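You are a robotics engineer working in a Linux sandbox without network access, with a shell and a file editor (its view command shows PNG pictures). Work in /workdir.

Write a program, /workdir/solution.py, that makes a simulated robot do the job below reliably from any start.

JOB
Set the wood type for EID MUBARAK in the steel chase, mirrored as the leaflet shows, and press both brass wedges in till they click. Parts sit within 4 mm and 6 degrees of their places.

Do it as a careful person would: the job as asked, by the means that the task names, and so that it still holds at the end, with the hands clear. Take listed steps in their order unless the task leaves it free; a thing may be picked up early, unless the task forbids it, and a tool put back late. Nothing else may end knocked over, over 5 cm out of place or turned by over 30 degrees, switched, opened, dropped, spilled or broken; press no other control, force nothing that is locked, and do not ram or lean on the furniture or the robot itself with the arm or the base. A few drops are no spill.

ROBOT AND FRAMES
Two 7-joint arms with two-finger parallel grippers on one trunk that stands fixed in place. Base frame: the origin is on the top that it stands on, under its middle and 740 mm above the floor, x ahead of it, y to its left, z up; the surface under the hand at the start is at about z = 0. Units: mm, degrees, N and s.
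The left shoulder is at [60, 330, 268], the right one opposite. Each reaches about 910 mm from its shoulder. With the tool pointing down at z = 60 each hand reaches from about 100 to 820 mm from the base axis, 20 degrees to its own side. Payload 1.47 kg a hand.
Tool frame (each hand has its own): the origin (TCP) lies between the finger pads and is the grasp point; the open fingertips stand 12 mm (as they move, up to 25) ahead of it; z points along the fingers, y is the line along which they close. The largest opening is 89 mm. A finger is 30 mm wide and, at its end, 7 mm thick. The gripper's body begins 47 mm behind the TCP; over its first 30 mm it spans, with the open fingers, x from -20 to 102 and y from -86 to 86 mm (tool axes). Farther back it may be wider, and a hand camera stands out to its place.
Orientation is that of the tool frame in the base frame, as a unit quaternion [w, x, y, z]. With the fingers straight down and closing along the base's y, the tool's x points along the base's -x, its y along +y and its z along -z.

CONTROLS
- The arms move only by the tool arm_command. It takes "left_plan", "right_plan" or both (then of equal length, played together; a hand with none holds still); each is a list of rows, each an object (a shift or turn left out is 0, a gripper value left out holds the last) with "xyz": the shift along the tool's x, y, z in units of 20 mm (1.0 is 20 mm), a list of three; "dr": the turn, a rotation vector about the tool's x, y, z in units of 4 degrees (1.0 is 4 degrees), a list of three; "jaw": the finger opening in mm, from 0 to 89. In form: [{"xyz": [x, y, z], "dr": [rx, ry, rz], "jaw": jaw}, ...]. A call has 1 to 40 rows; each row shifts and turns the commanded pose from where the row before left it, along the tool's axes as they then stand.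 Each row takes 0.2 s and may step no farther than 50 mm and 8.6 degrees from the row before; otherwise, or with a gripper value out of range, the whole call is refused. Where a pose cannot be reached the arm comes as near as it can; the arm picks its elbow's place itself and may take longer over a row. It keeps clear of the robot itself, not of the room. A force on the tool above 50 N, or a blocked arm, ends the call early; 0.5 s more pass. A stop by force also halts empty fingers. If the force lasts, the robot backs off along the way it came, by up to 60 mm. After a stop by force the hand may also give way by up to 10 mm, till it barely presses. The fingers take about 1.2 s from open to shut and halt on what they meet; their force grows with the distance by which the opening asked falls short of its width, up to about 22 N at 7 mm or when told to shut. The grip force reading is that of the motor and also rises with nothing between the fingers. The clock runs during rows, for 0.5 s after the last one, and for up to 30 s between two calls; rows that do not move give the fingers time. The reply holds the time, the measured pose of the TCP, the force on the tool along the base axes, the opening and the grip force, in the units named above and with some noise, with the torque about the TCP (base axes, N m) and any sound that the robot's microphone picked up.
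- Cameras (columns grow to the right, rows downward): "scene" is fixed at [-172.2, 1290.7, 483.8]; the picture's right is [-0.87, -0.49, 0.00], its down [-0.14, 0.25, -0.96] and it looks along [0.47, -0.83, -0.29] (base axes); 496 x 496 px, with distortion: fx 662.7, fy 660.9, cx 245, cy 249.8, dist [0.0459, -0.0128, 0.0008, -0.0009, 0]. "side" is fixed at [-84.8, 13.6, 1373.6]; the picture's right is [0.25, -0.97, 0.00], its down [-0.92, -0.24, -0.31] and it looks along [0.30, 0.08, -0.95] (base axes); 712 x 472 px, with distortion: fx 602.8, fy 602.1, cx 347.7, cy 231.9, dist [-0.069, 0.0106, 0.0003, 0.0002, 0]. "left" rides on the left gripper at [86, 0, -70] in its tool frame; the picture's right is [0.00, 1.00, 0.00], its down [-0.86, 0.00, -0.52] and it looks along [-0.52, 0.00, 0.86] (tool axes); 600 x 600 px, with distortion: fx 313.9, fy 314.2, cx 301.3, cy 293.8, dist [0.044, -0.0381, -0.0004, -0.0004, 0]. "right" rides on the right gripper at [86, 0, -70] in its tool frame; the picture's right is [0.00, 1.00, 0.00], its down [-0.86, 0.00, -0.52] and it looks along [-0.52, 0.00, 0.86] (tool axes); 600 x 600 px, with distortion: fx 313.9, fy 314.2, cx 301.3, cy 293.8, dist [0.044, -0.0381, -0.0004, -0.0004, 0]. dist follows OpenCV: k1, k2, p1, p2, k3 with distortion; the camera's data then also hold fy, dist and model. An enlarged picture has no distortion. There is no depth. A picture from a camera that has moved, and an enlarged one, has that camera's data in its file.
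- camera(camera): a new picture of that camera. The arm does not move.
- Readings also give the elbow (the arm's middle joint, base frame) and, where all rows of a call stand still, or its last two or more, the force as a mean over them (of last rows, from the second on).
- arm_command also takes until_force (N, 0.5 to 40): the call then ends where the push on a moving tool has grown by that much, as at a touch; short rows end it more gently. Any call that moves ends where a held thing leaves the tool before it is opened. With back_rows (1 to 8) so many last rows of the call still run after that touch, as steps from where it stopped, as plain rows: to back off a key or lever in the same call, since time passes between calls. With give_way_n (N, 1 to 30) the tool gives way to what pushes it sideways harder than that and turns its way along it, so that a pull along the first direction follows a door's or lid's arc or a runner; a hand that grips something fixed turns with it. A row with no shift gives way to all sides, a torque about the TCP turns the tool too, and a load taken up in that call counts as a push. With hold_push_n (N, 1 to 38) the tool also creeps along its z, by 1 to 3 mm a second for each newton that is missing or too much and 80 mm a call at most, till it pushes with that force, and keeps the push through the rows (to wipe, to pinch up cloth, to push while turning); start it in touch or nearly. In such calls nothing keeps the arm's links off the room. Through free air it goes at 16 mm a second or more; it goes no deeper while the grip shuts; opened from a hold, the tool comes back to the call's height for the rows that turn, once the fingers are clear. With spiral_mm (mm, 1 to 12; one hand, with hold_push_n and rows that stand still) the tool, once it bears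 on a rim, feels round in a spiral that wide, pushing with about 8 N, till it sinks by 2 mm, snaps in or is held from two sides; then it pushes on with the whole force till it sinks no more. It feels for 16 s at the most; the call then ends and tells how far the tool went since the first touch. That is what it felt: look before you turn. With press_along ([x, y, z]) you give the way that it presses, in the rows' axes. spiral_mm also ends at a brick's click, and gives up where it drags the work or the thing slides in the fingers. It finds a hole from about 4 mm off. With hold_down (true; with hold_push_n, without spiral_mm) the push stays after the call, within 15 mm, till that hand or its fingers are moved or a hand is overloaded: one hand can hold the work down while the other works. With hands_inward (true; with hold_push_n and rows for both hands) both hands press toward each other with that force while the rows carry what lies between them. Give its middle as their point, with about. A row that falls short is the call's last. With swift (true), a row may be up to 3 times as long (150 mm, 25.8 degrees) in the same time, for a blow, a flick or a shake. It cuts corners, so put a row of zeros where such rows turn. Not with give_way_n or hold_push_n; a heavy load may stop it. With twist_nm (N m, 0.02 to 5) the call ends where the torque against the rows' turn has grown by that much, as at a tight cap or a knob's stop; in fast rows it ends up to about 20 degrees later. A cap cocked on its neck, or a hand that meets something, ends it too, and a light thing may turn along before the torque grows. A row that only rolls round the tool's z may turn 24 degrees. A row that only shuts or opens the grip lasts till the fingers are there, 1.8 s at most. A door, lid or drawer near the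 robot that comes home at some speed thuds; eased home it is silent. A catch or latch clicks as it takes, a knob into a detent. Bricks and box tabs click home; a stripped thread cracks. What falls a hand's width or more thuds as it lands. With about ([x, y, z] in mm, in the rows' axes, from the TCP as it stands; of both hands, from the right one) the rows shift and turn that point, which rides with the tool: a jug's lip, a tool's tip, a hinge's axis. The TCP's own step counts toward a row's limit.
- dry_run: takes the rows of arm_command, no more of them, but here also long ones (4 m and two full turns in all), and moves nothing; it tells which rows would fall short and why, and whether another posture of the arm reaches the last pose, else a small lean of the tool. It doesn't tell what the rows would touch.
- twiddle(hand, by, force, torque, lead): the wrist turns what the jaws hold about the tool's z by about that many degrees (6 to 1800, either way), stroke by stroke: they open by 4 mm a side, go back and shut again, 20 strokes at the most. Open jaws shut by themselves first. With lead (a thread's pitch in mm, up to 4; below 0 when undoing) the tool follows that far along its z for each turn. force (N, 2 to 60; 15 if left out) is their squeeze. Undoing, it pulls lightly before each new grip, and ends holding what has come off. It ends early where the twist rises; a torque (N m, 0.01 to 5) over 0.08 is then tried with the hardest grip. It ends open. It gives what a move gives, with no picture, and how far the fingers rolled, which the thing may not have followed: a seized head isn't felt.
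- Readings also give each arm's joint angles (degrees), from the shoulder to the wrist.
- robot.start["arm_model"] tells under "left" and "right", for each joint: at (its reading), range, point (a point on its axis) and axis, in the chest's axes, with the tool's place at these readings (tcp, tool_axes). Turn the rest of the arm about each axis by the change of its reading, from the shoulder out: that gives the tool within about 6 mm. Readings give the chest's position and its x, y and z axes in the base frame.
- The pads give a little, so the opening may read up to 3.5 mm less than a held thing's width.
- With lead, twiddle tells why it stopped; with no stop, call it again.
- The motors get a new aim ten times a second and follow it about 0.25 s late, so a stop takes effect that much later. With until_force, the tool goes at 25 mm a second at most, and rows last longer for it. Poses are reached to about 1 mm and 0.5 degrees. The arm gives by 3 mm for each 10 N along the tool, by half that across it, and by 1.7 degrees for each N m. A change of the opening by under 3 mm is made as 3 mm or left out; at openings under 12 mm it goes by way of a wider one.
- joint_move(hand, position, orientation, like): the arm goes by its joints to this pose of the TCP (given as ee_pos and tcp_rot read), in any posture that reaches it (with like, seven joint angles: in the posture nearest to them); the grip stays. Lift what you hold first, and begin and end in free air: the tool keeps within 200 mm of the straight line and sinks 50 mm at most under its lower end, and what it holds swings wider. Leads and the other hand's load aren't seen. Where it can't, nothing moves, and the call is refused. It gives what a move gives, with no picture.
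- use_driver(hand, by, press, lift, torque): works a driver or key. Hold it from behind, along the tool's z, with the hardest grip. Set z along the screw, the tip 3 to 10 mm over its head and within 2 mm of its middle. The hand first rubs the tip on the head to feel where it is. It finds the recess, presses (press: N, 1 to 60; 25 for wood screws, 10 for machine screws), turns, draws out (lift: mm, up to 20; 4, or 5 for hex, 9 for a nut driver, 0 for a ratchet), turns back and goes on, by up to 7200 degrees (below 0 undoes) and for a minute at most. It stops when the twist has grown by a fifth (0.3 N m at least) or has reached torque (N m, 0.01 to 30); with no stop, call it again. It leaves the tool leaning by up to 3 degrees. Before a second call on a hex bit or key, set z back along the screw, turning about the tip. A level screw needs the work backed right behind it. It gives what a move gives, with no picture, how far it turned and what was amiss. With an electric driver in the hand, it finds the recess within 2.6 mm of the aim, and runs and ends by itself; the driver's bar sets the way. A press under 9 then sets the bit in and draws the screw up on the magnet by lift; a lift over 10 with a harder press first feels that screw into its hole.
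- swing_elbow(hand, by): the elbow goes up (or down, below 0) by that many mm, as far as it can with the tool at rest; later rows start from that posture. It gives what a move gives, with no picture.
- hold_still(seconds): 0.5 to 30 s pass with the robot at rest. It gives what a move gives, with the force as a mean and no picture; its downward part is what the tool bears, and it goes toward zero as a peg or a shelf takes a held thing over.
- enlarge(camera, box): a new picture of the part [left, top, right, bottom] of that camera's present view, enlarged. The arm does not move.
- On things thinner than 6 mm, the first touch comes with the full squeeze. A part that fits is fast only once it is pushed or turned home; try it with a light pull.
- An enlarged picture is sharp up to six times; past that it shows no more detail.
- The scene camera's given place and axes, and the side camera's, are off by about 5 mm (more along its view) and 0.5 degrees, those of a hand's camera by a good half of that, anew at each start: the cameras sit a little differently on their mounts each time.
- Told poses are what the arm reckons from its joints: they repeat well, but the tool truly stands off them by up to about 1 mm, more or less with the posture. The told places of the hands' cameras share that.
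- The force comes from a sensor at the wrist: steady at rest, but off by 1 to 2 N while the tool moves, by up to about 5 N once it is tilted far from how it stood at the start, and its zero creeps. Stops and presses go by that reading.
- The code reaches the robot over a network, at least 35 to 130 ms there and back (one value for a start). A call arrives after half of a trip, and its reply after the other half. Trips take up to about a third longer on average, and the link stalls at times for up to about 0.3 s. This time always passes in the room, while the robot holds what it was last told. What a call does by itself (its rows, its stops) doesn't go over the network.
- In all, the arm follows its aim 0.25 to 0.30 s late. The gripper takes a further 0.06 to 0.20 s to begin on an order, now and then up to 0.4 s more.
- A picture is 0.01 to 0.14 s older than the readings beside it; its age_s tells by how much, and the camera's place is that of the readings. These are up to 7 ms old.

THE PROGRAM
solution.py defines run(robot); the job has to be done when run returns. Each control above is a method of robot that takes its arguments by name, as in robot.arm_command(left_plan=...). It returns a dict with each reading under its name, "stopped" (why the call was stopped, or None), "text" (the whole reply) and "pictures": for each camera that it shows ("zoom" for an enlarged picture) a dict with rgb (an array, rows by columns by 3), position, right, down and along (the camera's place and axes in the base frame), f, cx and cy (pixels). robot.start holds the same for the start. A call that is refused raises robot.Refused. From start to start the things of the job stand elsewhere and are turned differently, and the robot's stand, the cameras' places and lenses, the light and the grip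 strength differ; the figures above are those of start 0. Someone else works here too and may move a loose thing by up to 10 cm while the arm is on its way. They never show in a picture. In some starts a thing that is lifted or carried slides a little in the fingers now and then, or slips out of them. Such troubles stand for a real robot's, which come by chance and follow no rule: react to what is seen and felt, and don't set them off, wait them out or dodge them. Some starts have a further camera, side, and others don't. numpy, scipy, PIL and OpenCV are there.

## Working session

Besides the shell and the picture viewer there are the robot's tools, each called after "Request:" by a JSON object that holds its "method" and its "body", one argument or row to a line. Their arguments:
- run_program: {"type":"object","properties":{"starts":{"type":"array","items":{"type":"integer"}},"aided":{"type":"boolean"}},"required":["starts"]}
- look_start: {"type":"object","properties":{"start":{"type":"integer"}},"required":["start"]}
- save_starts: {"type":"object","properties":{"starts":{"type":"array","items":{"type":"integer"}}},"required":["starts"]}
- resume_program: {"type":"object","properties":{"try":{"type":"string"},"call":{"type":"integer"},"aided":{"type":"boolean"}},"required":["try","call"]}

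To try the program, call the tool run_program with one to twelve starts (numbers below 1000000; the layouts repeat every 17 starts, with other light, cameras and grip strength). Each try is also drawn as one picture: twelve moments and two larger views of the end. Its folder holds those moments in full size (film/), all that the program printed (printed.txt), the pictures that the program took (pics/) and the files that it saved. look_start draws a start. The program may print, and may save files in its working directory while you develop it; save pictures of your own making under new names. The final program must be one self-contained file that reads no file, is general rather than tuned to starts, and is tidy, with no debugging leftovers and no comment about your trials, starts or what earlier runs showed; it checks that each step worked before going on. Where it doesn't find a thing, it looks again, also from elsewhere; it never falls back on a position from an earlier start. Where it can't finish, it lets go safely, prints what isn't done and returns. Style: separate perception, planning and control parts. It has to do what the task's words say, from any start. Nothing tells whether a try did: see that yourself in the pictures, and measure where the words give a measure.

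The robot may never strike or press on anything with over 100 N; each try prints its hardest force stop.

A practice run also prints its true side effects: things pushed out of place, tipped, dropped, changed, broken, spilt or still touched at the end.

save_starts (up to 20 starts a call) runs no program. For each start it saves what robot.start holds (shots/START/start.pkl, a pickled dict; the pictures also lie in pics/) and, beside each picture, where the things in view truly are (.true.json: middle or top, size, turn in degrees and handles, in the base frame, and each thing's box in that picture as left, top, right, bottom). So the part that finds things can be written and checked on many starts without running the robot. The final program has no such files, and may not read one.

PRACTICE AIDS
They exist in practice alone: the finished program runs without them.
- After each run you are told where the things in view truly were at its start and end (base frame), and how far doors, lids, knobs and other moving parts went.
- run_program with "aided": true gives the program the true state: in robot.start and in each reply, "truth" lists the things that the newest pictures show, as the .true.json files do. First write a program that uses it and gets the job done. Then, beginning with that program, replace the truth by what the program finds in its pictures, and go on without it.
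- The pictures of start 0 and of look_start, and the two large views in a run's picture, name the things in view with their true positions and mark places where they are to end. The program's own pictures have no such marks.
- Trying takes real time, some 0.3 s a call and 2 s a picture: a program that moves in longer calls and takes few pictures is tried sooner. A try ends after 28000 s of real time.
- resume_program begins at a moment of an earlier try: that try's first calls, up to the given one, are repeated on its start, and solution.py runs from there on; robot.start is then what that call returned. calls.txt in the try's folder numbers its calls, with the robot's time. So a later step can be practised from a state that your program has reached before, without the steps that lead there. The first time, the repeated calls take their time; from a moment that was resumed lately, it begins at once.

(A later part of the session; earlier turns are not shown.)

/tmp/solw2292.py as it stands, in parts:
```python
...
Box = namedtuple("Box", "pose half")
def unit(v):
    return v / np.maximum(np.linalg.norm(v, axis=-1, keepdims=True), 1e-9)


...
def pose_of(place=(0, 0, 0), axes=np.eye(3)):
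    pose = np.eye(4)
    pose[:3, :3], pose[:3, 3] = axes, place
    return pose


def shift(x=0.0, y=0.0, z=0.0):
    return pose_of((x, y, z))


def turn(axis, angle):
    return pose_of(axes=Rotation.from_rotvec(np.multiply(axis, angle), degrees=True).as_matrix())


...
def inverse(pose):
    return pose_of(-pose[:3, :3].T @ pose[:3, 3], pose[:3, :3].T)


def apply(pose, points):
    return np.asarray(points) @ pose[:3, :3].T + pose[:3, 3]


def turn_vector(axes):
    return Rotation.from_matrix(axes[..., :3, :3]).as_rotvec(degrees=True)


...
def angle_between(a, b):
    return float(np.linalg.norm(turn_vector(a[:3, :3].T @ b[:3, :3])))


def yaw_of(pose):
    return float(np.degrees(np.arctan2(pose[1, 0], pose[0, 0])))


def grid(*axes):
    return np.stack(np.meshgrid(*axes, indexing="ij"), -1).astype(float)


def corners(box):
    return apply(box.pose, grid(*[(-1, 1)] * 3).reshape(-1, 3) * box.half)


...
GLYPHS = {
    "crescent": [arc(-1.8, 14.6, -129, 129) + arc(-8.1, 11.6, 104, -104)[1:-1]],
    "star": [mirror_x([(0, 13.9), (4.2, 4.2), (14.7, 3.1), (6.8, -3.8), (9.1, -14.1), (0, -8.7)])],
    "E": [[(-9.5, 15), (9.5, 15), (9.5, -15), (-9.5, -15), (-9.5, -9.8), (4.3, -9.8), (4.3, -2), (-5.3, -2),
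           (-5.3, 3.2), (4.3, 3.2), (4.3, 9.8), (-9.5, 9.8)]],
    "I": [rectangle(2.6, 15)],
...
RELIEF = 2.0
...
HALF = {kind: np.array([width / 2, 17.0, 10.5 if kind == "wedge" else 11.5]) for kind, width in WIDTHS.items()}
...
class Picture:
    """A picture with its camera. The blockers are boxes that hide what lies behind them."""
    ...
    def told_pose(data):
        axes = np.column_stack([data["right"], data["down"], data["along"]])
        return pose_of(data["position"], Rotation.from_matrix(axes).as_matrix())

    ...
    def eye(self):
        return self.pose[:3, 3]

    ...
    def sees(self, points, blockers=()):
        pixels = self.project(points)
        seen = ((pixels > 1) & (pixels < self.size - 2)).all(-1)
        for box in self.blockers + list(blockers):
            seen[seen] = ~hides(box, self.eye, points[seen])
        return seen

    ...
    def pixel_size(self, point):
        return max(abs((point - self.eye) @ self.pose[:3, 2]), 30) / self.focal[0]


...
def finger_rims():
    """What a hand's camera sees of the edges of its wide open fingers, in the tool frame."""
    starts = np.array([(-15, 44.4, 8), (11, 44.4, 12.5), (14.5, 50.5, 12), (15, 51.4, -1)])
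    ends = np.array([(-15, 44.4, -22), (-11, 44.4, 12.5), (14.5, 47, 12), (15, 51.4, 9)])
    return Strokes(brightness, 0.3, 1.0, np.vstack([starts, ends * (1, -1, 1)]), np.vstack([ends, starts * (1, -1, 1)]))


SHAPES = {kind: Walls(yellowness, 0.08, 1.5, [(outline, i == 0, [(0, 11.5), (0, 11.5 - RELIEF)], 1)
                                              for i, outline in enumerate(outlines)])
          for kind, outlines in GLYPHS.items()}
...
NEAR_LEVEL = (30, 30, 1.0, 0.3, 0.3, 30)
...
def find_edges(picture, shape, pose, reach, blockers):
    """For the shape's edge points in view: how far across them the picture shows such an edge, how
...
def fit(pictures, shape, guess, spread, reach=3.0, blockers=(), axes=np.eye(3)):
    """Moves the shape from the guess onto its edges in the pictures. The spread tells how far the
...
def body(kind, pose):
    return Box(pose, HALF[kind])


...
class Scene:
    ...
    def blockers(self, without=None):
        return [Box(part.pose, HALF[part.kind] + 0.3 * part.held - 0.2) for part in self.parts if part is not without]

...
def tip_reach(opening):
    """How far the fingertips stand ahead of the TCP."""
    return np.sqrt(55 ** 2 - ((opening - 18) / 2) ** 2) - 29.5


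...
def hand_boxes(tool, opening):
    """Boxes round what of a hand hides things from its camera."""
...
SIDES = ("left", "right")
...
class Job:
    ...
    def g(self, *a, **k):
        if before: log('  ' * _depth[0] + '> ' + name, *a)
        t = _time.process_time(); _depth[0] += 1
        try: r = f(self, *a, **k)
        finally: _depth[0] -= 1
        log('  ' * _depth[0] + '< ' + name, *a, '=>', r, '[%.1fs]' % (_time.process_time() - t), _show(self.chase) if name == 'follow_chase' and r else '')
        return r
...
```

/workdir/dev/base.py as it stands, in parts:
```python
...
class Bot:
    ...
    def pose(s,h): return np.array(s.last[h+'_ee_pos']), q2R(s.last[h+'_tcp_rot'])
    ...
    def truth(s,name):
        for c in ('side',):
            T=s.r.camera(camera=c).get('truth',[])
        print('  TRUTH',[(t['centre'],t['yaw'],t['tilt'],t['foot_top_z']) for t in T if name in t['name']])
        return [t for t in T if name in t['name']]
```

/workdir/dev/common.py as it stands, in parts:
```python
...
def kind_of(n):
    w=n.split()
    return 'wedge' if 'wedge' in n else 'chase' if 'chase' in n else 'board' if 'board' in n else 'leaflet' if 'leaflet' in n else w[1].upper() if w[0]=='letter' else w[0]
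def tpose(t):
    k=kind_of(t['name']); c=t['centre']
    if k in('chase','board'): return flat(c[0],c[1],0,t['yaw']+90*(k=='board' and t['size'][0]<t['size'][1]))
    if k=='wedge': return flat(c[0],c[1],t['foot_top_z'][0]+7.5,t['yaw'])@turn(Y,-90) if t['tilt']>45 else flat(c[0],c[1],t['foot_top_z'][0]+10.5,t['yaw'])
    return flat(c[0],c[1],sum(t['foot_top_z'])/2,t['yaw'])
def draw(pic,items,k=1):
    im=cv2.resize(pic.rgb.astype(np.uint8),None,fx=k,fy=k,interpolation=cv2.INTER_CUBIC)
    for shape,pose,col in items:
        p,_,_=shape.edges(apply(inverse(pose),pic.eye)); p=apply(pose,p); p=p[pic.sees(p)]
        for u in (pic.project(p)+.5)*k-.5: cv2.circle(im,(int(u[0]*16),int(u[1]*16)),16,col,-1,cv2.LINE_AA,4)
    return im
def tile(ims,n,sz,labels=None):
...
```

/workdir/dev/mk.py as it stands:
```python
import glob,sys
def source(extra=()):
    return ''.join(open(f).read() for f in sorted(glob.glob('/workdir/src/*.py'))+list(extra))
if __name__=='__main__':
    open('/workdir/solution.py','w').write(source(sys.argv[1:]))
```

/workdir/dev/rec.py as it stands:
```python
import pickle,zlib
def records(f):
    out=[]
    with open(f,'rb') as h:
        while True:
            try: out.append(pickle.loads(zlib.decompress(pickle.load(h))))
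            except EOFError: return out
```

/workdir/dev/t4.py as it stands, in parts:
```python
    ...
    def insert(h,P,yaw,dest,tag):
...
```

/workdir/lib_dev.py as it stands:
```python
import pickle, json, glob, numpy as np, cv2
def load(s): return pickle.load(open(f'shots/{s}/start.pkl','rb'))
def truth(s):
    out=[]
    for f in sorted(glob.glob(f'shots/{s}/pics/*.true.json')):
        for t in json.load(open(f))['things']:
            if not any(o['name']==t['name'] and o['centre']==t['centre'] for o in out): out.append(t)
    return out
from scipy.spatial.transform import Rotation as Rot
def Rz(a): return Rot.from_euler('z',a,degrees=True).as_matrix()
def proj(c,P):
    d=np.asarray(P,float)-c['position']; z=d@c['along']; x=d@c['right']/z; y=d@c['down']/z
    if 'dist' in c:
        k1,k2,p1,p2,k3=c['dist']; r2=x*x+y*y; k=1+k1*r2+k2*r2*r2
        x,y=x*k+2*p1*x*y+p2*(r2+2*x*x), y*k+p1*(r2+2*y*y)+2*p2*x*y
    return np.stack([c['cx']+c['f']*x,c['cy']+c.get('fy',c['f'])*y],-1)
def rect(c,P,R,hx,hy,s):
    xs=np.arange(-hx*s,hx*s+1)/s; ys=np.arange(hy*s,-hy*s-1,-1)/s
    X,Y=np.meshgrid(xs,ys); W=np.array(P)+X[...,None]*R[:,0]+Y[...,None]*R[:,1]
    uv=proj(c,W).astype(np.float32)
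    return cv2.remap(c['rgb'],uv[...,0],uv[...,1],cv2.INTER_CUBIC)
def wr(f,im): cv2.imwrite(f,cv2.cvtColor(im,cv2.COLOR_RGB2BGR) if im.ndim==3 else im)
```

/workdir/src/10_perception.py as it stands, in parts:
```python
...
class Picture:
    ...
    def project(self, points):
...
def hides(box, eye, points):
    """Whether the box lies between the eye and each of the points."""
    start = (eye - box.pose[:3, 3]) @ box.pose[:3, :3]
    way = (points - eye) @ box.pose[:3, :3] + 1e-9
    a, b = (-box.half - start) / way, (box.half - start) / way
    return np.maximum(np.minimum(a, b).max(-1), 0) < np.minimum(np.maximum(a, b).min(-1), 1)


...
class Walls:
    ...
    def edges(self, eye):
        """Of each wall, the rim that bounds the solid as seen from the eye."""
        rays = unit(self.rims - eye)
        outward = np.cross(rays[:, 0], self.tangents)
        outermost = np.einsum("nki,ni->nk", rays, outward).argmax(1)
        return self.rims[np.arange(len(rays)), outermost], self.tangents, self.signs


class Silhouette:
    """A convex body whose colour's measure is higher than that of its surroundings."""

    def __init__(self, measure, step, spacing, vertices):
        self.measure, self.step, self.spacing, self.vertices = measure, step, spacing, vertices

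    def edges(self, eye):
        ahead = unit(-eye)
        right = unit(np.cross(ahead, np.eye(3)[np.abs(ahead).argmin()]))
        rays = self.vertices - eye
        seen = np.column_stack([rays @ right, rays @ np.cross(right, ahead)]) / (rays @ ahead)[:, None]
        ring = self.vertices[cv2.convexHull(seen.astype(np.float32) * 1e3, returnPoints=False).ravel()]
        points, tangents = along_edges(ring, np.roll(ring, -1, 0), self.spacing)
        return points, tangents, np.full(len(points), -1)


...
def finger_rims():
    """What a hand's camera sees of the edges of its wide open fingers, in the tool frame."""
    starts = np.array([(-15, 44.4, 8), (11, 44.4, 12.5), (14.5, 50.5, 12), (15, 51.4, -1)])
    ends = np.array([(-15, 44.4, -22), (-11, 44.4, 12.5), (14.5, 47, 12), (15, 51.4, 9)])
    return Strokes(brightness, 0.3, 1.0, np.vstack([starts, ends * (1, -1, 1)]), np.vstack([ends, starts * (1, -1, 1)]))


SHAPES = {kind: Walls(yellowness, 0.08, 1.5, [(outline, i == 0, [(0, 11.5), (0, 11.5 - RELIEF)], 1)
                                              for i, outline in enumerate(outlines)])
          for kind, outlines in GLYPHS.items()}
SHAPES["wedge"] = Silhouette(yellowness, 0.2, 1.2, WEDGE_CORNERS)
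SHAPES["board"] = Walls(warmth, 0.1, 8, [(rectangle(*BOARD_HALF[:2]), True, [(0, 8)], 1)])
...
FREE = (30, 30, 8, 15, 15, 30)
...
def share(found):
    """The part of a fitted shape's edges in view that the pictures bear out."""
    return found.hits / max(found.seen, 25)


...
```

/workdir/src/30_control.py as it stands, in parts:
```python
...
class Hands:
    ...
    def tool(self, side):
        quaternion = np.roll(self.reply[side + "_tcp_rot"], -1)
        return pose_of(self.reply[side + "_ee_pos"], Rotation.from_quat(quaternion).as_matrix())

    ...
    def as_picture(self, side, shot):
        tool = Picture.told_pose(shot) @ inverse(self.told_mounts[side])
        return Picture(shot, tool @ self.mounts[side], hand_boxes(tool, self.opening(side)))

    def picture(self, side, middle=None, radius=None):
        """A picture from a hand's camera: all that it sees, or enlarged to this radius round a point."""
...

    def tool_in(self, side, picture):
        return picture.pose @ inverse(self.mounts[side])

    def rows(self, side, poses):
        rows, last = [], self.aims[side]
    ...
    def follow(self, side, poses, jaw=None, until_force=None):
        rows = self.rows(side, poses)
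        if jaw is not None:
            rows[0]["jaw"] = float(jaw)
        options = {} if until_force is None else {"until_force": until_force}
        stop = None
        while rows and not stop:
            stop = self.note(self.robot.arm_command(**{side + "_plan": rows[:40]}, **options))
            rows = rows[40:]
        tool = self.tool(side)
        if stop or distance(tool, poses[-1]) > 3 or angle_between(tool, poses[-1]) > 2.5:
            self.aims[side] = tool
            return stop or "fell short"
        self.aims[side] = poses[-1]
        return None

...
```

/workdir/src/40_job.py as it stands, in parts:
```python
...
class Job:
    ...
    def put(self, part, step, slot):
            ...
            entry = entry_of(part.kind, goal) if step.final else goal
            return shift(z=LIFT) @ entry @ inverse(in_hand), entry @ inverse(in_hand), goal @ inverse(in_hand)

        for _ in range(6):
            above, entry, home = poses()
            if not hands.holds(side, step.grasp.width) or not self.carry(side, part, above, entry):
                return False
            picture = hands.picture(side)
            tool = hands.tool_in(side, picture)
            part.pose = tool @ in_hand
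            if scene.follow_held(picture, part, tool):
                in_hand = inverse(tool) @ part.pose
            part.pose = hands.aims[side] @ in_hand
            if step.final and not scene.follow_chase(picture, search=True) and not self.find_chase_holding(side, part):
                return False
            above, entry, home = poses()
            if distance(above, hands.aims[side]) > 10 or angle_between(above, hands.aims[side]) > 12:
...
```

```bash
cd /workdir && cat >> dev/rec.py <<'EOF'
def shots(f):
    """(call number, side, shot, last readings) of a recording"""
    out=[]; n=0
    for name,k,r in records(f):
        if isinstance(r,str): continue
        if name=='start':
            last=r; out+=[(0,s,r['pictures'][s],r) for s in('left','right')]; continue
        n+=1
        if name in('camera','enlarge'):
            if k['camera'] in('left','right'): out.append((n,k['camera'],list(r['pictures'].values())[0],last))
        elif 't' in r and name!='dry_run': last=r
    return out
EOF
cat > /tmp/a.py <<'EOF'
import sys; sys.path.insert(0,'/workdir/dev')
from common import *; from rec import *
for run in('011_start0','011_start5'):
  lastt=None
  for n,side,shot,r in shots(f'runs/{run}/rec.pkl'):
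    if (r['t'],side)==lastt or n>110: continue
    lastt=r['t'],side
    T=pose_of(r[side+'_ee_pos'],Rotation.from_quat(np.roll(r[side+'_tcp_rot'],-1)).as_matrix()); C=Picture.told_pose(shot); M=inverse(T)@C
    nom=pose_of((86,0,-70),Rotation.from_matrix(np.array([[0,1,0],[-.8572,0,-.515],[-.515,0,.8572]]).T).as_matrix())
    print(n,side,'yaw %4.0f'%yaw_of(T),'tool',M[:3,3]-nom[:3,3],turn_vector(M@inverse(nom)),'base',T[:3,:3]@(M[:3,3]-nom[:3,3]),turn_vector(C@inverse(T@nom)))
EOF
python3 /tmp/a.py
```

```text
0 left yaw  180 tool [ 0.7  1.1 -0.2] [-0.02 -0.22  0.04] base [-0.7  1.1  0.2] [ 0.02 -0.22 -0.04]
0 right yaw  180 tool [0.4 0.3 0.4] [-0.   -0.2   0.02] base [-0.4  0.3 -0.4] [ 0.   -0.2  -0.02]
1 left yaw  180 tool [ 0.7  1.1 -0.2] [-0.02 -0.22  0.04] base [-0.7  1.1  0.2] [ 0.02 -0.22 -0.04]
9 right yaw  180 tool [0.4 0.3 0.5] [-0.01 -0.2   0.03] base [-0.4  0.3 -0.5] [ 0.01 -0.2  -0.03]
15 right yaw -180 tool [0.27 0.01 0.98] [-0.05 -0.23  0.03] base [-0.5   0.01 -0.88] [ 0.05 -0.23 -0.04]
22 left yaw  -45 tool [-0.62 -0.37 -0.53] [ 0.03 -0.09  0.09] base [-0.26  0.78  0.36] [ 0.1   0.03 -0.08]
26 left yaw  -90 tool [-1.06  0.78 -0.59] [ 0.12 -0.22  0.08] base [-0.78  1.17  0.32] [ 0.22 -0.14 -0.05]
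30 left yaw -135 tool [-0.13  0.9  -0.57] [ 0.03 -0.13  0.04] base [-0.44  0.83  0.52] [ 0.06 -0.12 -0.03]
34 left yaw -135 tool [ 0.55  1.04 -0.41] [ 0.   -0.27  0.04] base [-1.04  0.43  0.53] [ 0.18 -0.2  -0.03]
38 left yaw  -90 tool [-0.52  0.76 -0.58] [ 0.09 -0.15  0.1 ] base [-0.76  0.64  0.43] [ 0.15 -0.11 -0.07]
42 left yaw  -90 tool [-1.11  0.41 -0.91] [ 0.06 -0.07  0.02] base [-0.41  1.29  0.61] [ 0.07 -0.07 -0.01]
46 left yaw  180 tool [ 0.85  0.9  -0.11] [-0.07 -0.22 -0.02] base [-0.8   0.9   0.32] [ 0.08 -0.22 -0.  ]
50 left yaw  -45 tool [-0.84 -0.34 -0.59] [ 0.13 -0.1   0.04] base [-0.43  0.92  0.36] [ 0.17 -0.03 -0.01]
54 left yaw  -90 tool [-0.63  0.71 -0.57] [ 0.05 -0.17  0.08] base [-0.71  0.74  0.4 ] [ 0.17 -0.07 -0.06]
58 left yaw    0 tool [-0.17 -1.08 -0.65] [ 0.03 -0.    0.14] base [-0.32  1.08  0.59] [ 0.07  0.   -0.13]
64 left yaw   81 tool [ 1.06 -0.91 -0.37] [-0.05 -0.11  0.05] base [-0.74  1.18  0.38] [-0.11 -0.03 -0.05]
72 left yaw    5 tool [-0.49 -0.78 -0.19] [ 0.15 -0.06 -0.02] base [-0.55  0.74  0.19] [0.15 0.07 0.02]
77 left yaw    5 tool [-0.03 -1.06 -0.56] [ 0.07 -0.05  0.08] base [-0.09  1.06  0.56] [ 0.06  0.05 -0.08]
82 left yaw    4 tool [-0.19 -0.77  0.21] [ 0.09 -0.13 -0.  ] base [-0.26  0.75 -0.2 ] [0.08 0.13 0.  ]
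87 left yaw    4 tool [-0.22 -1.17 -0.37] [ 0.07 -0.03  0.01] base [-0.29  1.15  0.38] [ 0.07  0.04 -0.02]
92 left yaw    4 tool [ 0.25 -1.02 -0.46] [-0.02 -0.06  0.05] base [0.2  1.04 0.45] [-0.03  0.06 -0.05]
97 left yaw    4 tool [-0.29 -0.96 -0.18] [ 0.1  -0.04  0.02] base [-0.35  0.94  0.19] [ 0.1   0.05 -0.02]
105 left yaw    4 tool [-0.27 -1.02 -0.05] [ 0.08 -0.1  -0.04] base [-0.33  1.    0.06] [0.07 0.1  0.04]
107 left yaw    4 tool [ 0.05 -0.92 -0.47] [ 0.07 -0.19  0.05] base [0.11 0.93 0.44] [ 0.04  0.2  -0.06]
109 left yaw   -0 tool [-0.2  -1.27 -0.14] [ 0.01 -0.09 -0.04] base [-0.22  1.27  0.09] [0.   0.09 0.04]
0 left yaw  180 tool [ 0.7 -0.8 -0.2] [-0.03 -0.11  0.09] base [-0.7 -0.8  0.2] [ 0.03 -0.11 -0.09]
0 right yaw  180 tool [ 0.1  -0.31  0.9 ] [-0.07 -0.1   0.07] base [-0.1  -0.31 -0.9 ] [ 0.07 -0.1  -0.07]
1 left yaw  180 tool [ 0.7 -0.8 -0.2] [-0.03 -0.11  0.08] base [-0.7 -0.8  0.2] [ 0.03 -0.11 -0.08]
7 right yaw  180 tool [ 0.1  -0.31  0.9 ] [-0.07 -0.1   0.07] base [-0.1  -0.31 -0.9 ] [ 0.07 -0.1  -0.07]
13 right yaw  180 tool [-0.02 -0.67  0.28] [-0.08 -0.03  0.05] base [-0.05 -0.67 -0.27] [ 0.07 -0.03 -0.07]
20 left yaw  -90 tool [1.5  0.18 0.17] [ 0.04 -0.15  0.05] base [-0.19 -1.49  0.2 ] [ 0.15 -0.05 -0.04]
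26 left yaw  180 tool [ 0.27 -0.85  0.15] [ 0.02 -0.15  0.03] base [-0.3  -0.85 -0.08] [-0.03 -0.15 -0.03]
30 left yaw -111 tool [ 0.7   0.44 -0.34] [-0.03 -0.1   0.1 ] base [-0.66 -0.5   0.34] [ 0.1  -0.01 -0.1 ]
32 left yaw -107 tool [ 1.2  -0.09 -0.1 ] [ 0.02 -0.14  0.14] base [-0.26 -1.18  0.1 ] [ 0.13 -0.06 -0.14]
40 left yaw   92 tool [-0.25  0.11 -0.1 ] [ 0.22 -0.24  0.07] base [ 0.12 -0.25  0.1 ] [-0.24  0.21 -0.07]
43 left yaw   92 tool [-0.64 -0.31  0.09] [ 0.08 -0.08  0.21] base [-0.29 -0.65 -0.04] [-0.08  0.06 -0.22]
48 left yaw   92 tool [-0.61 -0.77 -0.13] [ 0.01 -0.12  0.05] base [-0.75 -0.63  0.16] [-0.12  0.01 -0.05]
53 left yaw   92 tool [-0.72 -0.39 -0.13] [ 0.11 -0.13  0.09] base [-0.36 -0.72  0.17] [-0.13  0.1  -0.1 ]
55 left yaw   91 tool [-0.57 -0.41 -0.05] [ 0.05 -0.2   0.02] base [-0.4  -0.58  0.05] [-0.2   0.05 -0.02]
63 left yaw   92 tool [-0.5  -0.6  -0.07] [-0.01 -0.06  0.12] base [-0.58 -0.52  0.08] [-0.06 -0.02 -0.12]
68 left yaw   92 tool [-0.41 -0.17 -0.03] [ 0.11 -0.09  0.21] base [-0.16 -0.41  0.05] [-0.09  0.1  -0.21]
70 left yaw   91 tool [-0.79 -0.24 -0.18] [ 0.04 -0.09  0.22] base [-0.23 -0.79  0.18] [-0.09  0.04 -0.22]
78 left yaw   92 tool [-0.65 -0.39 -0.02] [ 0.04 -0.11  0.14] base [-0.37 -0.66  0.01] [-0.11  0.03 -0.14]
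83 left yaw   92 tool [-0.81  0.01 -0.55] [ 0.03 -0.25  0.14] base [ 0.03 -0.78  0.59] [-0.25  0.01 -0.14]
85 left yaw   91 tool [-0.67 -0.31 -0.16] [ 0.02 -0.18  0.13] base [-0.3  -0.68  0.17] [-0.18  0.02 -0.13]
93 left yaw   92 tool [-0.31 -0.55 -0.09] [ 0.09 -0.11  0.12] base [-0.53 -0.33  0.09] [-0.11  0.08 -0.12]
98 left yaw   92 tool [-0.73 -0.2  -0.26] [ 0.04 -0.02  0.13] base [-0.18 -0.71  0.32] [-0.02  0.03 -0.13]
103 left yaw   92 tool [-0.38 -0.88 -0.2 ] [-0.04 -0.16  0.03] base [-0.87 -0.4   0.22] [-0.16 -0.05 -0.03]
105 left yaw   90 tool [-0.91 -0.58  0.14] [ 0.09 -0.1   0.13] base [-0.58 -0.91  0.1 ] [-0.1   0.05 -0.15]
```

```bash
cd /workdir && cat > dev/bundle.py <<'EOF'
import sys; sys.path.insert(0,'/workdir/dev')
from common import *; from rec import *
def tool_of(r,side): return pose_of(r[side+'_ee_pos'],Rotation.from_quat(np.roll(r[side+'_tcp_rot'],-1)).as_matrix())
def bundle(run,layout,side,upto=1e9,skip=(),verbose=True):
    S=[s for s in shots(f'runs/{run}/rec.pkl') if s[1]==side and s[0]<=upto]
    told=inverse(tool_of(S[0][3],side))@Picture.told_pose(S[0][2])
    f=fit([Picture(S[0][2],told)],finger_rims(),np.eye(4),(4,4,4,.02,.02,.02),6.0); cal=shift(*-f.pose[:3,3])@told
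    objs=[[kind_of(t['name']),tpose(t),tpose(t)] for t in truth(layout) if kind_of(t['name']) in list(GLYPHS)+['chase'] and kind_of(t['name']) not in skip and t['tilt']==0]
    M=cal.copy(); pics=[(Picture(s[2],np.eye(4)),tool_of(s[3],side),s[3][side+'_opening']) for s in S]
    for it,reach in enumerate((4,3,2,1.5,1.5,1.2)):
        n=6+3*len(objs); H=np.zeros((n,n)); g=np.zeros(n); cnt=0
        for P,T,o in pics:
            P.pose=T@M; P.blockers=hand_boxes(T,o)
            for j,(k,p,p0) in enumerate(objs):
                if not P.sees(p[None,:3,3])[0] or P.pixel_size(p[:3,3])>.75: continue
                e=find_edges(P,SHAPES[k],p,reach,[body(a,b) for a,b,_ in objs if a!='chase' and b is not p])
                if len(e.weights)<30 or np.mean(e.weights)<.4: continue
                w=e.weights/(1+(e.offsets/(.5*reach))**2)**2; w*=20/max(len(w),100)
                J=np.zeros((len(w),n)); J[:,:3]=-e.normals@T[:3,:3]; J[:,3:6]=-np.radians(np.cross(e.points-P.eye,e.normals)@T[:3,:3])
                J[:,6+3*j:8+3*j]=e.normals[:,:2]; J[:,8+3*j]=np.radians(np.cross(e.points-p[:3,3],e.normals)[:,2])
                H+=(J.T*w)@J; g+=(J.T*w)@e.offsets; cnt+=1
        for j,(k,p,p0) in enumerate(objs):
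            for a in range(3): H[6+3*j+a,6+3*j+a]+=1
            g[6+3*j:8+3*j]+=(p0-p)[:2,3]
        d=np.linalg.solve(H+1e-3*np.eye(n),g)
        M=pose_of(M[:3,3]+d[:3],turn(d[3:6],1)[:3,:3]@M[:3,:3])
        for j,o in enumerate(objs): o[1]=shift(*d[6+3*j:8+3*j])@o[1]@turn(Z,d[8+3*j])
    print(run,side,cnt,'told',told[:3,3],'fingers',cal[:3,3],'bundle',M[:3,3],'diff',M[:3,3]-cal[:3,3],'rot',turn_vector(M@inverse(told)),'obj shift',np.mean([(p-p0)[:2,3] for k,p,p0 in objs],0))
    return M,objs
if __name__=='__main__':
    for side in SIDES:
        bundle('011_start0',0,side,skip=['crescent']); bundle('011_start5',5,side,skip=['crescent','E','I'])
EOF
python3 dev/bundle.py
```

```text
011_start0 left 164 told [ 86.7   1.1 -70.2] fingers [ 86.89   1.54 -72.77] bundle [ 87.66   1.79 -74.27] diff [ 0.77  0.25 -1.49] rot [ 0.1   0.08 -0.06] obj shift [ 0.15 -0.13]
011_start5 left 137 told [ 86.7  -0.8 -70.2] fingers [ 83.77  -0.21 -68.06] bundle [ 84.25  -0.73 -70.3 ] diff [ 0.48 -0.52 -2.23] rot [-0.07  0.32 -0.28] obj shift [-0.11 -0.  ]
011_start0 right 12 told [ 86.4   0.3 -69.6] fingers [ 85.73   2.59 -71.24] bundle [ 86.81   1.99 -73.18] diff [ 1.08 -0.6  -1.94] rot [ 0.03 -0.26 -0.32] obj shift [-0.  0.]
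011_start5 right 5 told [ 86.1   -0.31 -69.1 ] fingers [ 87.63   1.03 -69.52] bundle [ 96.03   0.65 -68.35] diff [ 8.4  -0.38  1.17] rot [ 0.01 -1.18 -0.31] obj shift [-0. -0.]
```

```bash
cd /workdir && python3 - <<'EOF'
p='src/30_control.py'; s=open(p).read()
s=s.replace("""        tool = Picture.told_pose(shot) @ inverse(self.told_mounts[side])
        return Picture""","""        tool = self.tool(side)
        return Picture""")
s=s.replace("""    def tool_in(self, side, picture):
        return picture.pose @ inverse(self.mounts[side])

""","")
open(p,'w').write(s)
p='src/40_job.py'; s=open(p).read()
s=s.replace("tool = hands.tool_in(side, picture)","tool = hands.tool(side)")
open(p,'w').write(s)
p='src/10_perception.py'; s=open(p).read()
s=s.replace("""    starts = np.array([(-15, 44.4, 8), (11, 44.4, 12.5), (14.5, 50.5, 12), (15, 51.4, -1)])
    ends = np.array([(-15, 44.4, -22), (-11, 44.4, 12.5), (14.5, 47, 12), (15, 51.4, 9)])""","""    starts = np.array([(-14.3, 44.4, 6.1), (11.7, 44.4, 10.6), (15.2, 50.5, 10.1), (15.7, 51.4, -2.9)])
    ends = np.array([(-14.3, 44.4, -23.9), (-10.3, 44.4, 10.6), (15.2, 47, 10.1), (15.7, 51.4, 7.1)])""")
open(p,'w').write(s)
EOF
cat > dev/data.py <<'EOF'
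import sys; sys.path.insert(0,'/workdir/dev')
from common import *; from rec import *
def tool_of(r,side): return pose_of(r[side+'_ee_pos'],Rotation.from_quat(np.roll(r[side+'_tcp_rot'],-1)).as_matrix())
def pictures(run):
    S=shots(f'runs/{run}/rec.pkl'); mounts={}; out=[]
    for n,side,shot,r in S:
        T=tool_of(r,side)
        if side not in mounts:
            told=inverse(T)@Picture.told_pose(shot); f=fit([Picture(shot,told)],finger_rims(),np.eye(4),(4,4,4,.02,.02,.02),6.0); mounts[side]=shift(*-f.pose[:3,3])@told
        P=Picture(shot,T@mounts[side],hand_boxes(T,r[side+'_opening'])); P.n,P.side,P.tool,P.run,P.open,P.zoom=n,side,T,run,r[side+'_opening'],'dist' not in shot; P.rgb=shot['rgb']; out.append(P)
    return out
def crop(P,pose,items,r=35,sz=200):
    c=P.project(pose[:3,3]); h=r/P.pixel_size(pose[:3,3]); k=sz/(2*h)
    A=np.array([[k,0,sz/2-k*c[0]],[0,k,sz/2-k*c[1]]]); im=cv2.warpAffine(np.clip(P.rgb*1.3,0,255).astype(np.uint8),A,(sz,sz),flags=cv2.INTER_CUBIC)
    for shape,ps,col in items:
        p,_,_=shape.edges(apply(inverse(ps),P.eye)); p=apply(ps,p); p=p[P.sees(p)]
        for u in P.project(p)@A[:,:2].T+A[:,2]: cv2.circle(im,(int(u[0]*16),int(u[1]*16)),10,col,-1,cv2.LINE_AA,4)
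    return im
def fl(P):
    Q=copy.copy(P); Q.rgb=P.rgb.astype(np.float32); return Q
RUNS=[('011_start0',0,['crescent']),('011_start5',5,['crescent','E','I'])]
EOF
cat > dev/e1.py <<'EOF'
from data import *
ims=[];labs=[]; stats=[]
for run,L,skip in RUNS:
    T=[(kind_of(t['name']),tpose(t),t['tilt']) for t in truth(L) if kind_of(t['name']) in HALF]
    for P in pictures(run):
        P=fl(P)
        for k,p,tilt in T:
            if k=='wedge' or tilt or (k in skip and P.n>33) or P.pixel_size(p[:3,3])>.75 or not P.sees(corners(body(k,p))).all(): continue
            bl=[body(a,b) for a,b,_ in T if b is not p]
            f=fit([P],SHAPES[k],p,FREE,3.0,bl); ray=unit(p[:3,3]-P.eye)
            stats.append((share(f),P.pixel_size(p[:3,3]),np.linalg.norm(p[:3,3]-P.eye),np.degrees(np.arccos(-ray[2])),(f.pose-p)[:3,3]@ray,angle_between(f.pose,p),f.error,L))
            if share(f)<.85: ims.append(crop(P,p,[(SHAPES[k],f.pose,(0,255,0))],28)); labs.append('%d %d %s %.2f'%(L,P.n,k,share(f)))
s=np.array(stats); print(len(s),len(ims))
for L in(0,5):
  for a,b in((0,220),(220,330),(330,400),(400,900)):
    m=(s[:,2]>=a)&(s[:,2]<b)&(s[:,-1]==L)
    if m.any(): print(L,a,m.sum(),'share',np.percentile(s[m,0],[0,10,50]),'depth',np.percentile(s[m,4],[5,50,95]),'ang',np.percentile(s[m,5],[50,95]))
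ii=np.linspace(0,len(ims)-1,min(24,len(ims))).astype(int)
wr('/tmp/a.png',tile([ims[i] for i in ii],6,200,[labs[i] for i in ii]))
EOF
python3 dev/e1.py
```

```text
152 43
0 0 6 share [0.79 0.79 0.85] depth [-0.03  0.54  1.13] ang [2.46 4.42]
0 220 64 share [0.64 0.7  0.94] depth [-2.18  0.48  2.42] ang [1.13 2.99]
0 330 10 share [0.63 0.63 0.89] depth [-0.48  1.    2.47] ang [0.94 2.69]
0 400 19 share [0.71 0.75 0.85] depth [-1.83  2.54  7.24] ang [1.04 7.2 ]
5 0 9 share [0.88 0.91 0.99] depth [-0.72 -0.26  0.49] ang [1.17 1.58]
5 220 30 share [0.84 0.91 0.96] depth [-0.41  1.    4.43] ang [0.9  3.93]
5 330 7 share [0.69 0.85 0.97] depth [-0.69  0.34  1.85] ang [0.87 8.86]
5 400 7 share [0.26 0.6  0.95] depth [-1.55  0.63  2.62] ang [ 1.05 13.35]
```

View /tmp/a.png

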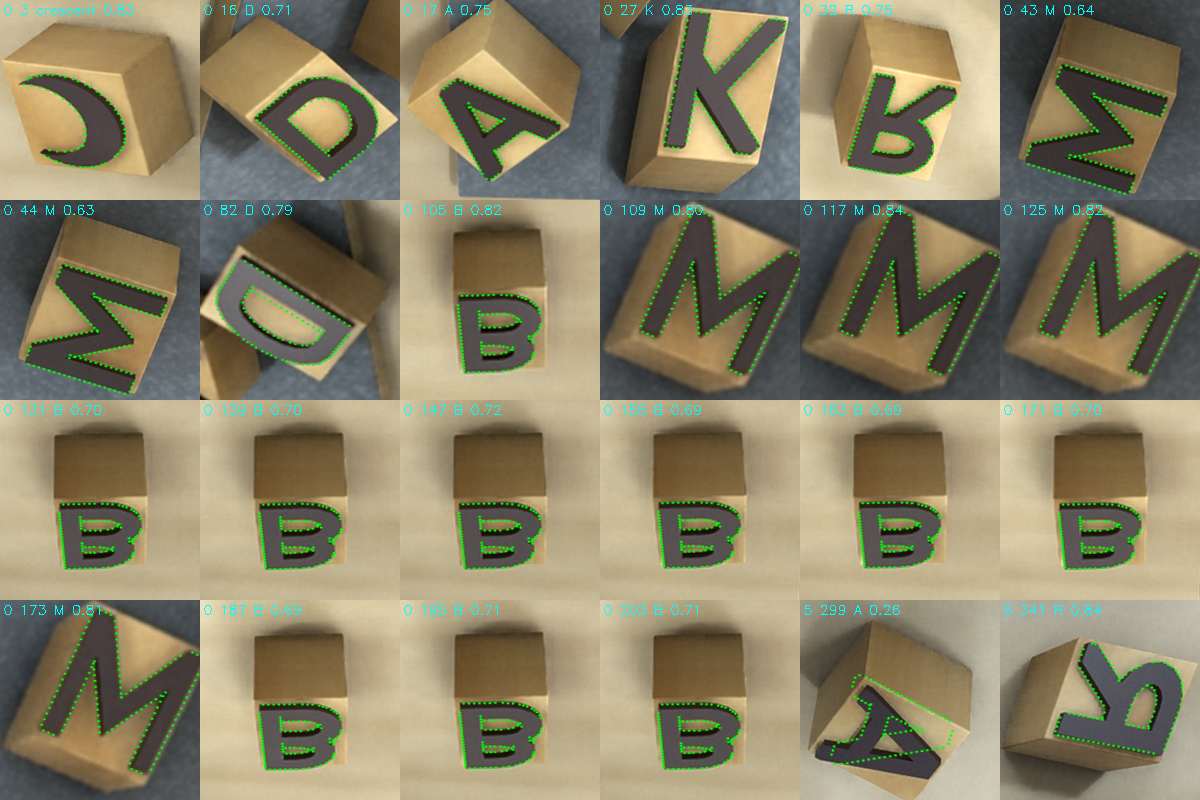

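```bash
cd /workdir && python3 - <<'EOF'
p='src/10_perception.py'; s=open(p).read()
s=s.replace('''class Silhouette:''','''class Glyph(Walls):
    """A block's raised glyph, as far as it is seen against the block's own wood."""

    def __init__(self, kind):
        top = HALF[kind][2]
        super().__init__(woodiness, 0.3, 1.5, [(outline, k == 0, [(0, top), (0, top - RELIEF)], 1)
                                               for k, outline in enumerate(GLYPHS[kind])])
        self.wood = Box(shift(z=-RELIEF / 2), HALF[kind] - RELIEF / 2 * Z)

    def edges(self, eye):
        points, tangents, signs = super().edges(eye)
        beside = points + 0.8 * unit(np.cross(points - eye, tangents))
        backed = hides(self.wood, eye, 2 * beside - eye) & (eye[2] > points[:, 2])
        return points[backed], tangents[backed], signs[backed]


class Silhouette:''')
a=s.index('SHAPES = {kind: Walls'); b=s.index('SHAPES["wedge"]')
s=s[:a]+'SHAPES = {kind: Glyph(kind) for kind in GLYPHS}\n'+s[b:]
open(p,'w').write(s)
EOF
python3 dev/e1.py
```

```text
152 0
0 0 6 share [0.98 0.98 0.98] depth [0.1  0.25 0.36] ang [0.47 0.56]
0 220 64 share [0.89 0.9  0.95] depth [-2.4   0.3   2.12] ang [1.22 1.8 ]
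0 330 10 share [0.93 0.94 0.97] depth [-0.71  0.12  1.2 ] ang [0.63 2.62]
0 400 19 share [0.93 0.95 0.98] depth [-1.54  0.07  3.71] ang [0.6 0.8]
5 0 9 share [0.98 0.98 1.  ] depth [-0.55 -0.17  0.58] ang [0.94 1.16]
5 220 30 share [0.89 0.95 0.98] depth [-0.98  0.61  1.99] ang [1.15 2.92]
5 330 7 share [0.92 0.93 0.99] depth [-0.84 -0.17  0.64] ang [0.89 9.12]
5 400 7 share [0.94 0.95 0.99] depth [-1.57  0.32  1.09] ang [0.76 1.22]Traceback (most recent call last):
  File "/workdir/dev/e1.py", line 19, in <module>
    wr('/tmp/a.png',tile([ims[i] for i in ii],6,200,[labs[i] for i in ii]))
                    ~~~~^^^^^^^^^^^^^^^^^^^^^^^^^^^^^^^^^^^^^^^^^^^^^^^^^^
  File "/workdir/dev/common.py", line 30, in tile
    return np.vstack([np.hstack(out[i:i+n]) for i in range(0,len(out),n)])
           ~~~~~~~~~^^^^^^^^^^^^^^^^^^^^^^^^^^^^^^^^^^^^^^^^^^^^^^^^^^^^^^
    return _nx.concatenate(arrs, 0, dtype=dtype, casting=casting)
           ~~~~~~~~~~~~~~~^^^^^^^^^^^^^^^^^^^^^^^^^^^^^^^^^^^^^^^
ValueError: need at least one array to concatenate
```

```bash
cd /workdir && cat > dev/e2.py <<'EOF'
from data import *
ims=[];labs=[]
for run,L,skip in RUNS:
    C=[tpose(t) for t in truth(L) if kind_of(t['name'])=='chase'][0]
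    for P in pictures(run):
        if P.zoom or P.eye[2]>220: continue
        P=fl(P)
        if 20<P.open<36: P.blockers.append(Box(P.tool@shift(z=26.4),np.array([16,17,12])))
        f=fit([P],SHAPES['chase'],C,NEAR_LEVEL,5.0); d=inverse(C)@f.pose
        if f.seen<50: continue
        print(L,P.n,'d',d[:3,3],turn_vector(d),'hits %.0f share %.2f weakest %.2f'%(f.hits,share(f),f.weakest))
        if (L,P.n) in((0,72),(5,40),(5,63),(5,103)): ims.append(draw(P,[(SHAPES['chase'],f.pose,(0,255,0))]))
wr('/tmp/a.png',tile(ims,2,600))
EOF
python3 dev/e2.py | awk 'NR%2==1' | head -50
```

```text
0 72 d [-0.37 -0.28 -0.28] [0.12 0.01 0.19] hits 347 share 0.87 weakest 0.81
0 82 d [-0.38 -0.16 -0.35] [ 0.26 -0.1   0.21] hits 347 share 0.88 weakest 0.85
0 92 d [-0.73 -0.31 -0.76] [ 0.26 -0.07  0.28] hits 339 share 0.87 weakest 0.82
5 40 d [-0.4   0.44 -0.56] [ 0.41  0.05 -0.15] hits 276 share 0.85 weakest 0.72
5 48 d [ 0.24  0.47 -0.61] [ 0.25 -0.04 -0.2 ] hits 280 share 0.85 weakest 0.75
5 78 d [-0.05  0.47 -0.47] [ 0.32  0.01 -0.15] hits 264 share 0.82 weakest 0.67
5 98 d [ 0.64  0.21 -0.75] [ 0.32 -0.06 -0.19] hits 278 share 0.85 weakest 0.73
5 130 d [-1.1  -0.13 -0.79] [ 0.31  0.25 -0.07] hits 260 share 0.80 weakest 0.67
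5 154 d [-0.31 -0.24 -0.9 ] [ 0.29  0.32 -0.16] hits 261 share 0.78 weakest 0.49
5 164 d [-0.78 -0.44 -0.53] [ 0.27  0.23 -0.07] hits 270 share 0.80 weakest 0.65
5 174 d [-0.04 -0.41 -0.75] [ 0.23  0.23 -0.14] hits 264 share 0.79 weakest 0.65
5 211 d [ 1.06 -0.72 -0.77] [-0.05 -0.11 -0.13] hits 364 share 0.84 weakest 0.69
5 241 d [ 0.78 -0.54 -0.88] [ 0.02 -0.15 -0.11] hits 384 share 0.87 weakest 0.75
5 261 d [ 0.9  -0.7  -0.83] [ 0.01 -0.13 -0.2 ] hits 384 share 0.87 weakest 0.76
5 271 d [ 1.11 -0.91 -0.66] [ 0.12 -0.33 -0.24] hits 328 share 0.83 weakest 0.61
```

View /tmp/a.png

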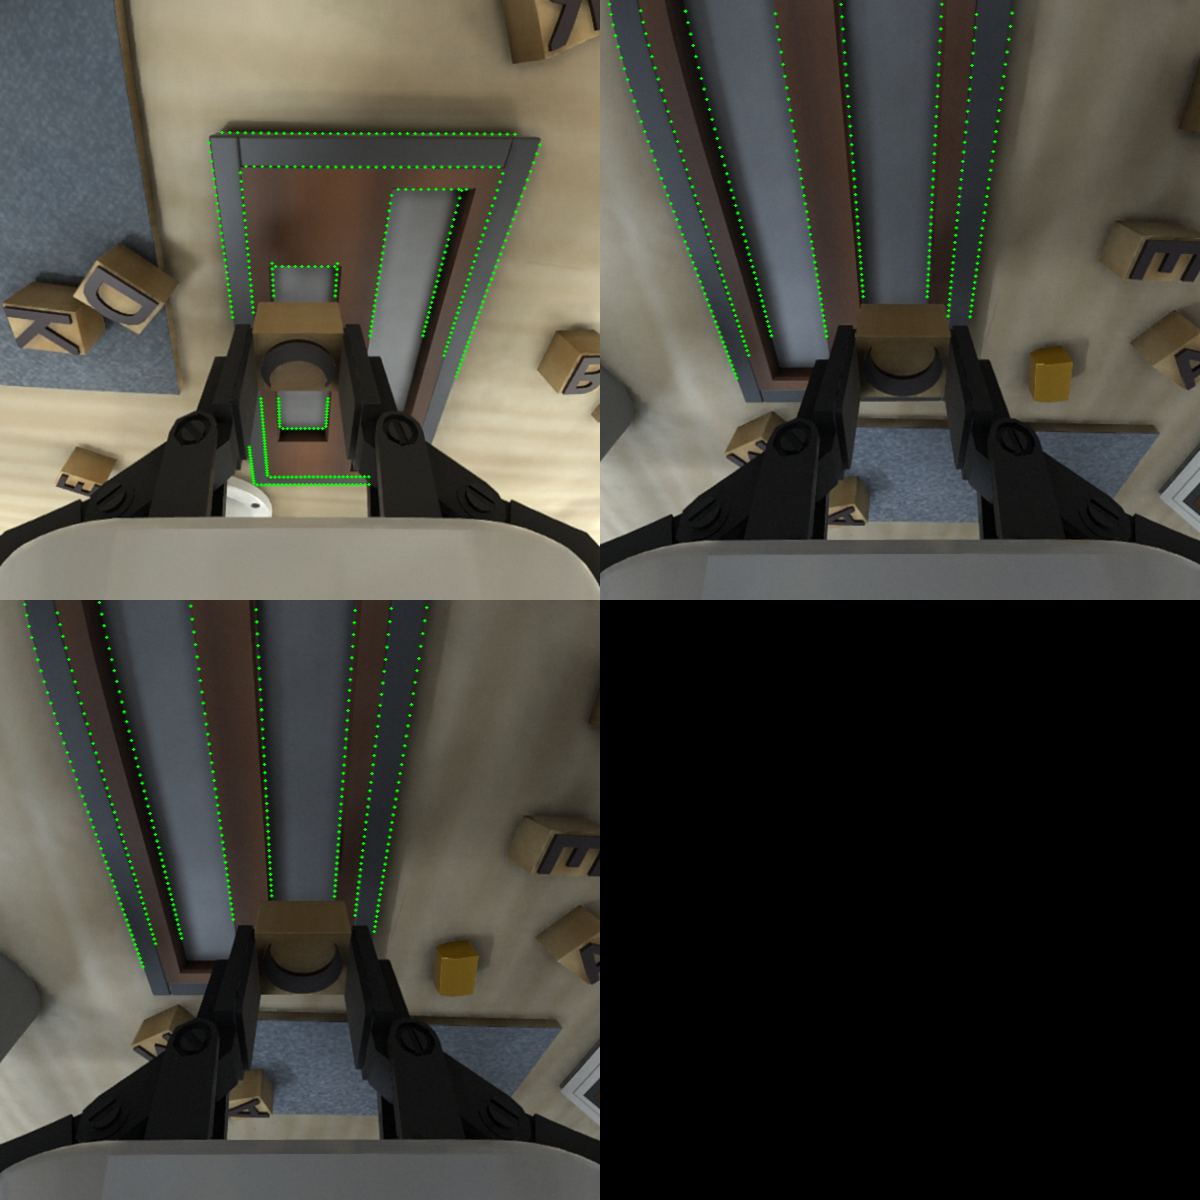

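```bash
cd /workdir && cat > dev/e3.py <<'EOF'
from data import *
def hand_boxes(tool, opening):
    face, tip = opening / 2, tip_reach(opening)
    boxes = [Box(shift(0, 0, -100), np.array([23, 58, 54]))]
    for side in (-1, 1):
        boxes += [Box(shift(0, side * (face + 3.8), tip - 21), np.array([16, 4.3, 20.5])),
                  Box(shift(0, side * (face + 9), tip - 31), np.array([12, 6, 20])),
                  Box(shift(0, side * (face + 11), tip - 40) @ turn(X, side * (28 - 0.62 * opening)) @ shift(0, side * 2, -28), np.array([16, 14, 28]))]
    return [Box(tool @ box.pose, box.half) for box in boxes]
ims=[]
PP=pictures('011_start0')
for P in [p for p in PP if p.n in(0,72,105,109) and p.side=='left']:
    im=np.clip(P.rgb.astype(float)*1.5,0,255).astype(np.uint8)
    for bx,col in((sol.hand_boxes,(255,0,0)),(hand_boxes,(0,255,0))):
        uv=grid(np.arange(600),np.arange(600))[...,::-1]; xy=(uv-P.centre)/P.focal; x0=xy
        for _ in range(3): r2=np.sum(xy**2,-1,keepdims=True); xy=x0/(1+r2*(P.dist[0]+P.dist[1]*r2))
        W=(P.eye+np.dstack([xy,np.ones((600,600))])@P.pose[:3,:3].T*500).reshape(-1,3)
        m=np.any([hides(b,P.eye,W) for b in bx(P.tool,P.open)],0).reshape(600,600).astype(np.uint8)
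        cv2.drawContours(im,cv2.findContours(m,cv2.RETR_LIST,cv2.CHAIN_APPROX_NONE)[0],-1,col,1)
    ims.append(im[250:]); print(P.n,P.open,P.zoom)
wr('/tmp/a.png',np.vstack([np.hstack(ims[:2]),np.hstack(ims[2:4])]))
EOF
python3 dev/e3.py
```

```text
0 88.8 False
72 33.9 False
105 42.3 True
109 42.3 False
```

View /tmp/a.png

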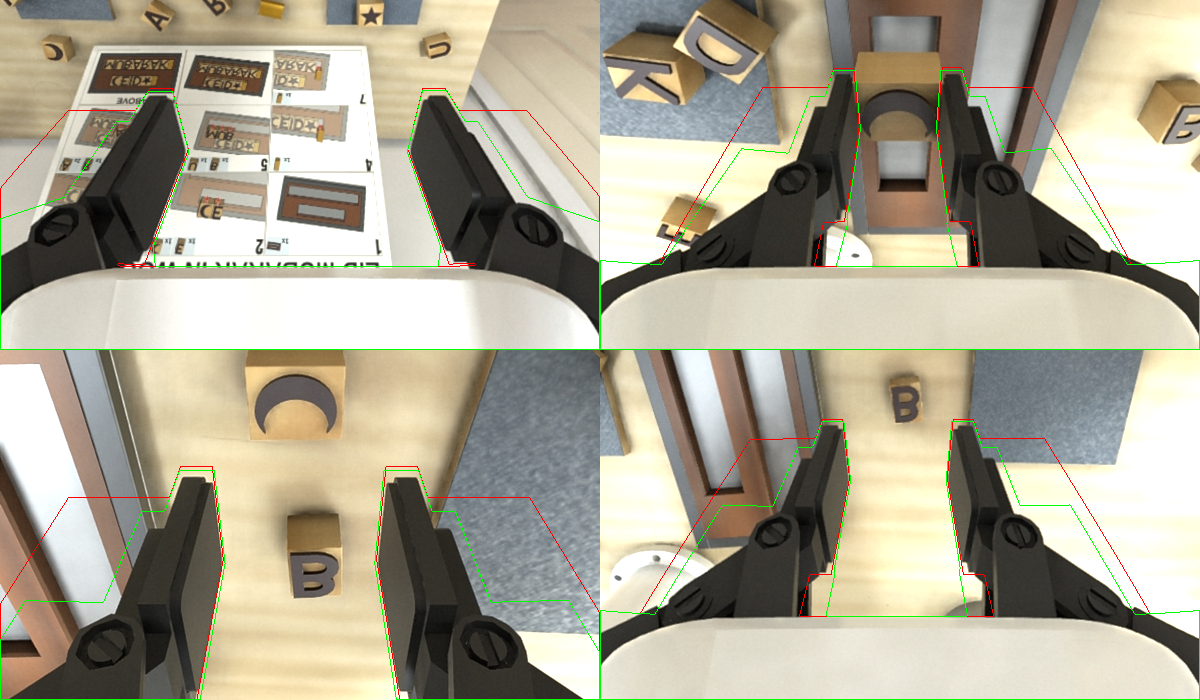

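```bash
cd /workdir && python3 - <<'EOF'
p='dev/e3.py'; s=open(p).read()
a=s.index("        boxes += ["); b=s.index("    return [Box(tool")
s=s[:a]+'''        boxes += [Box(shift(0, side * (face + 3.6), tip - 22), np.array([16, 4.1, 21])),
                  Box(shift(0, side * (face + 8), tip - 32), np.array([10, 5, 19])),
                  Box(shift(0, side * (face + 6), tip - 42) @ turn(X, side * 25) @ shift(z=-28), np.array([15, 10, 32]))]
'''+s[b:]
open(p,'w').write(s)
EOF
python3 dev/e3.py
```

```text
0 88.8 False
72 33.9 False
105 42.3 True
109 42.3 False
```

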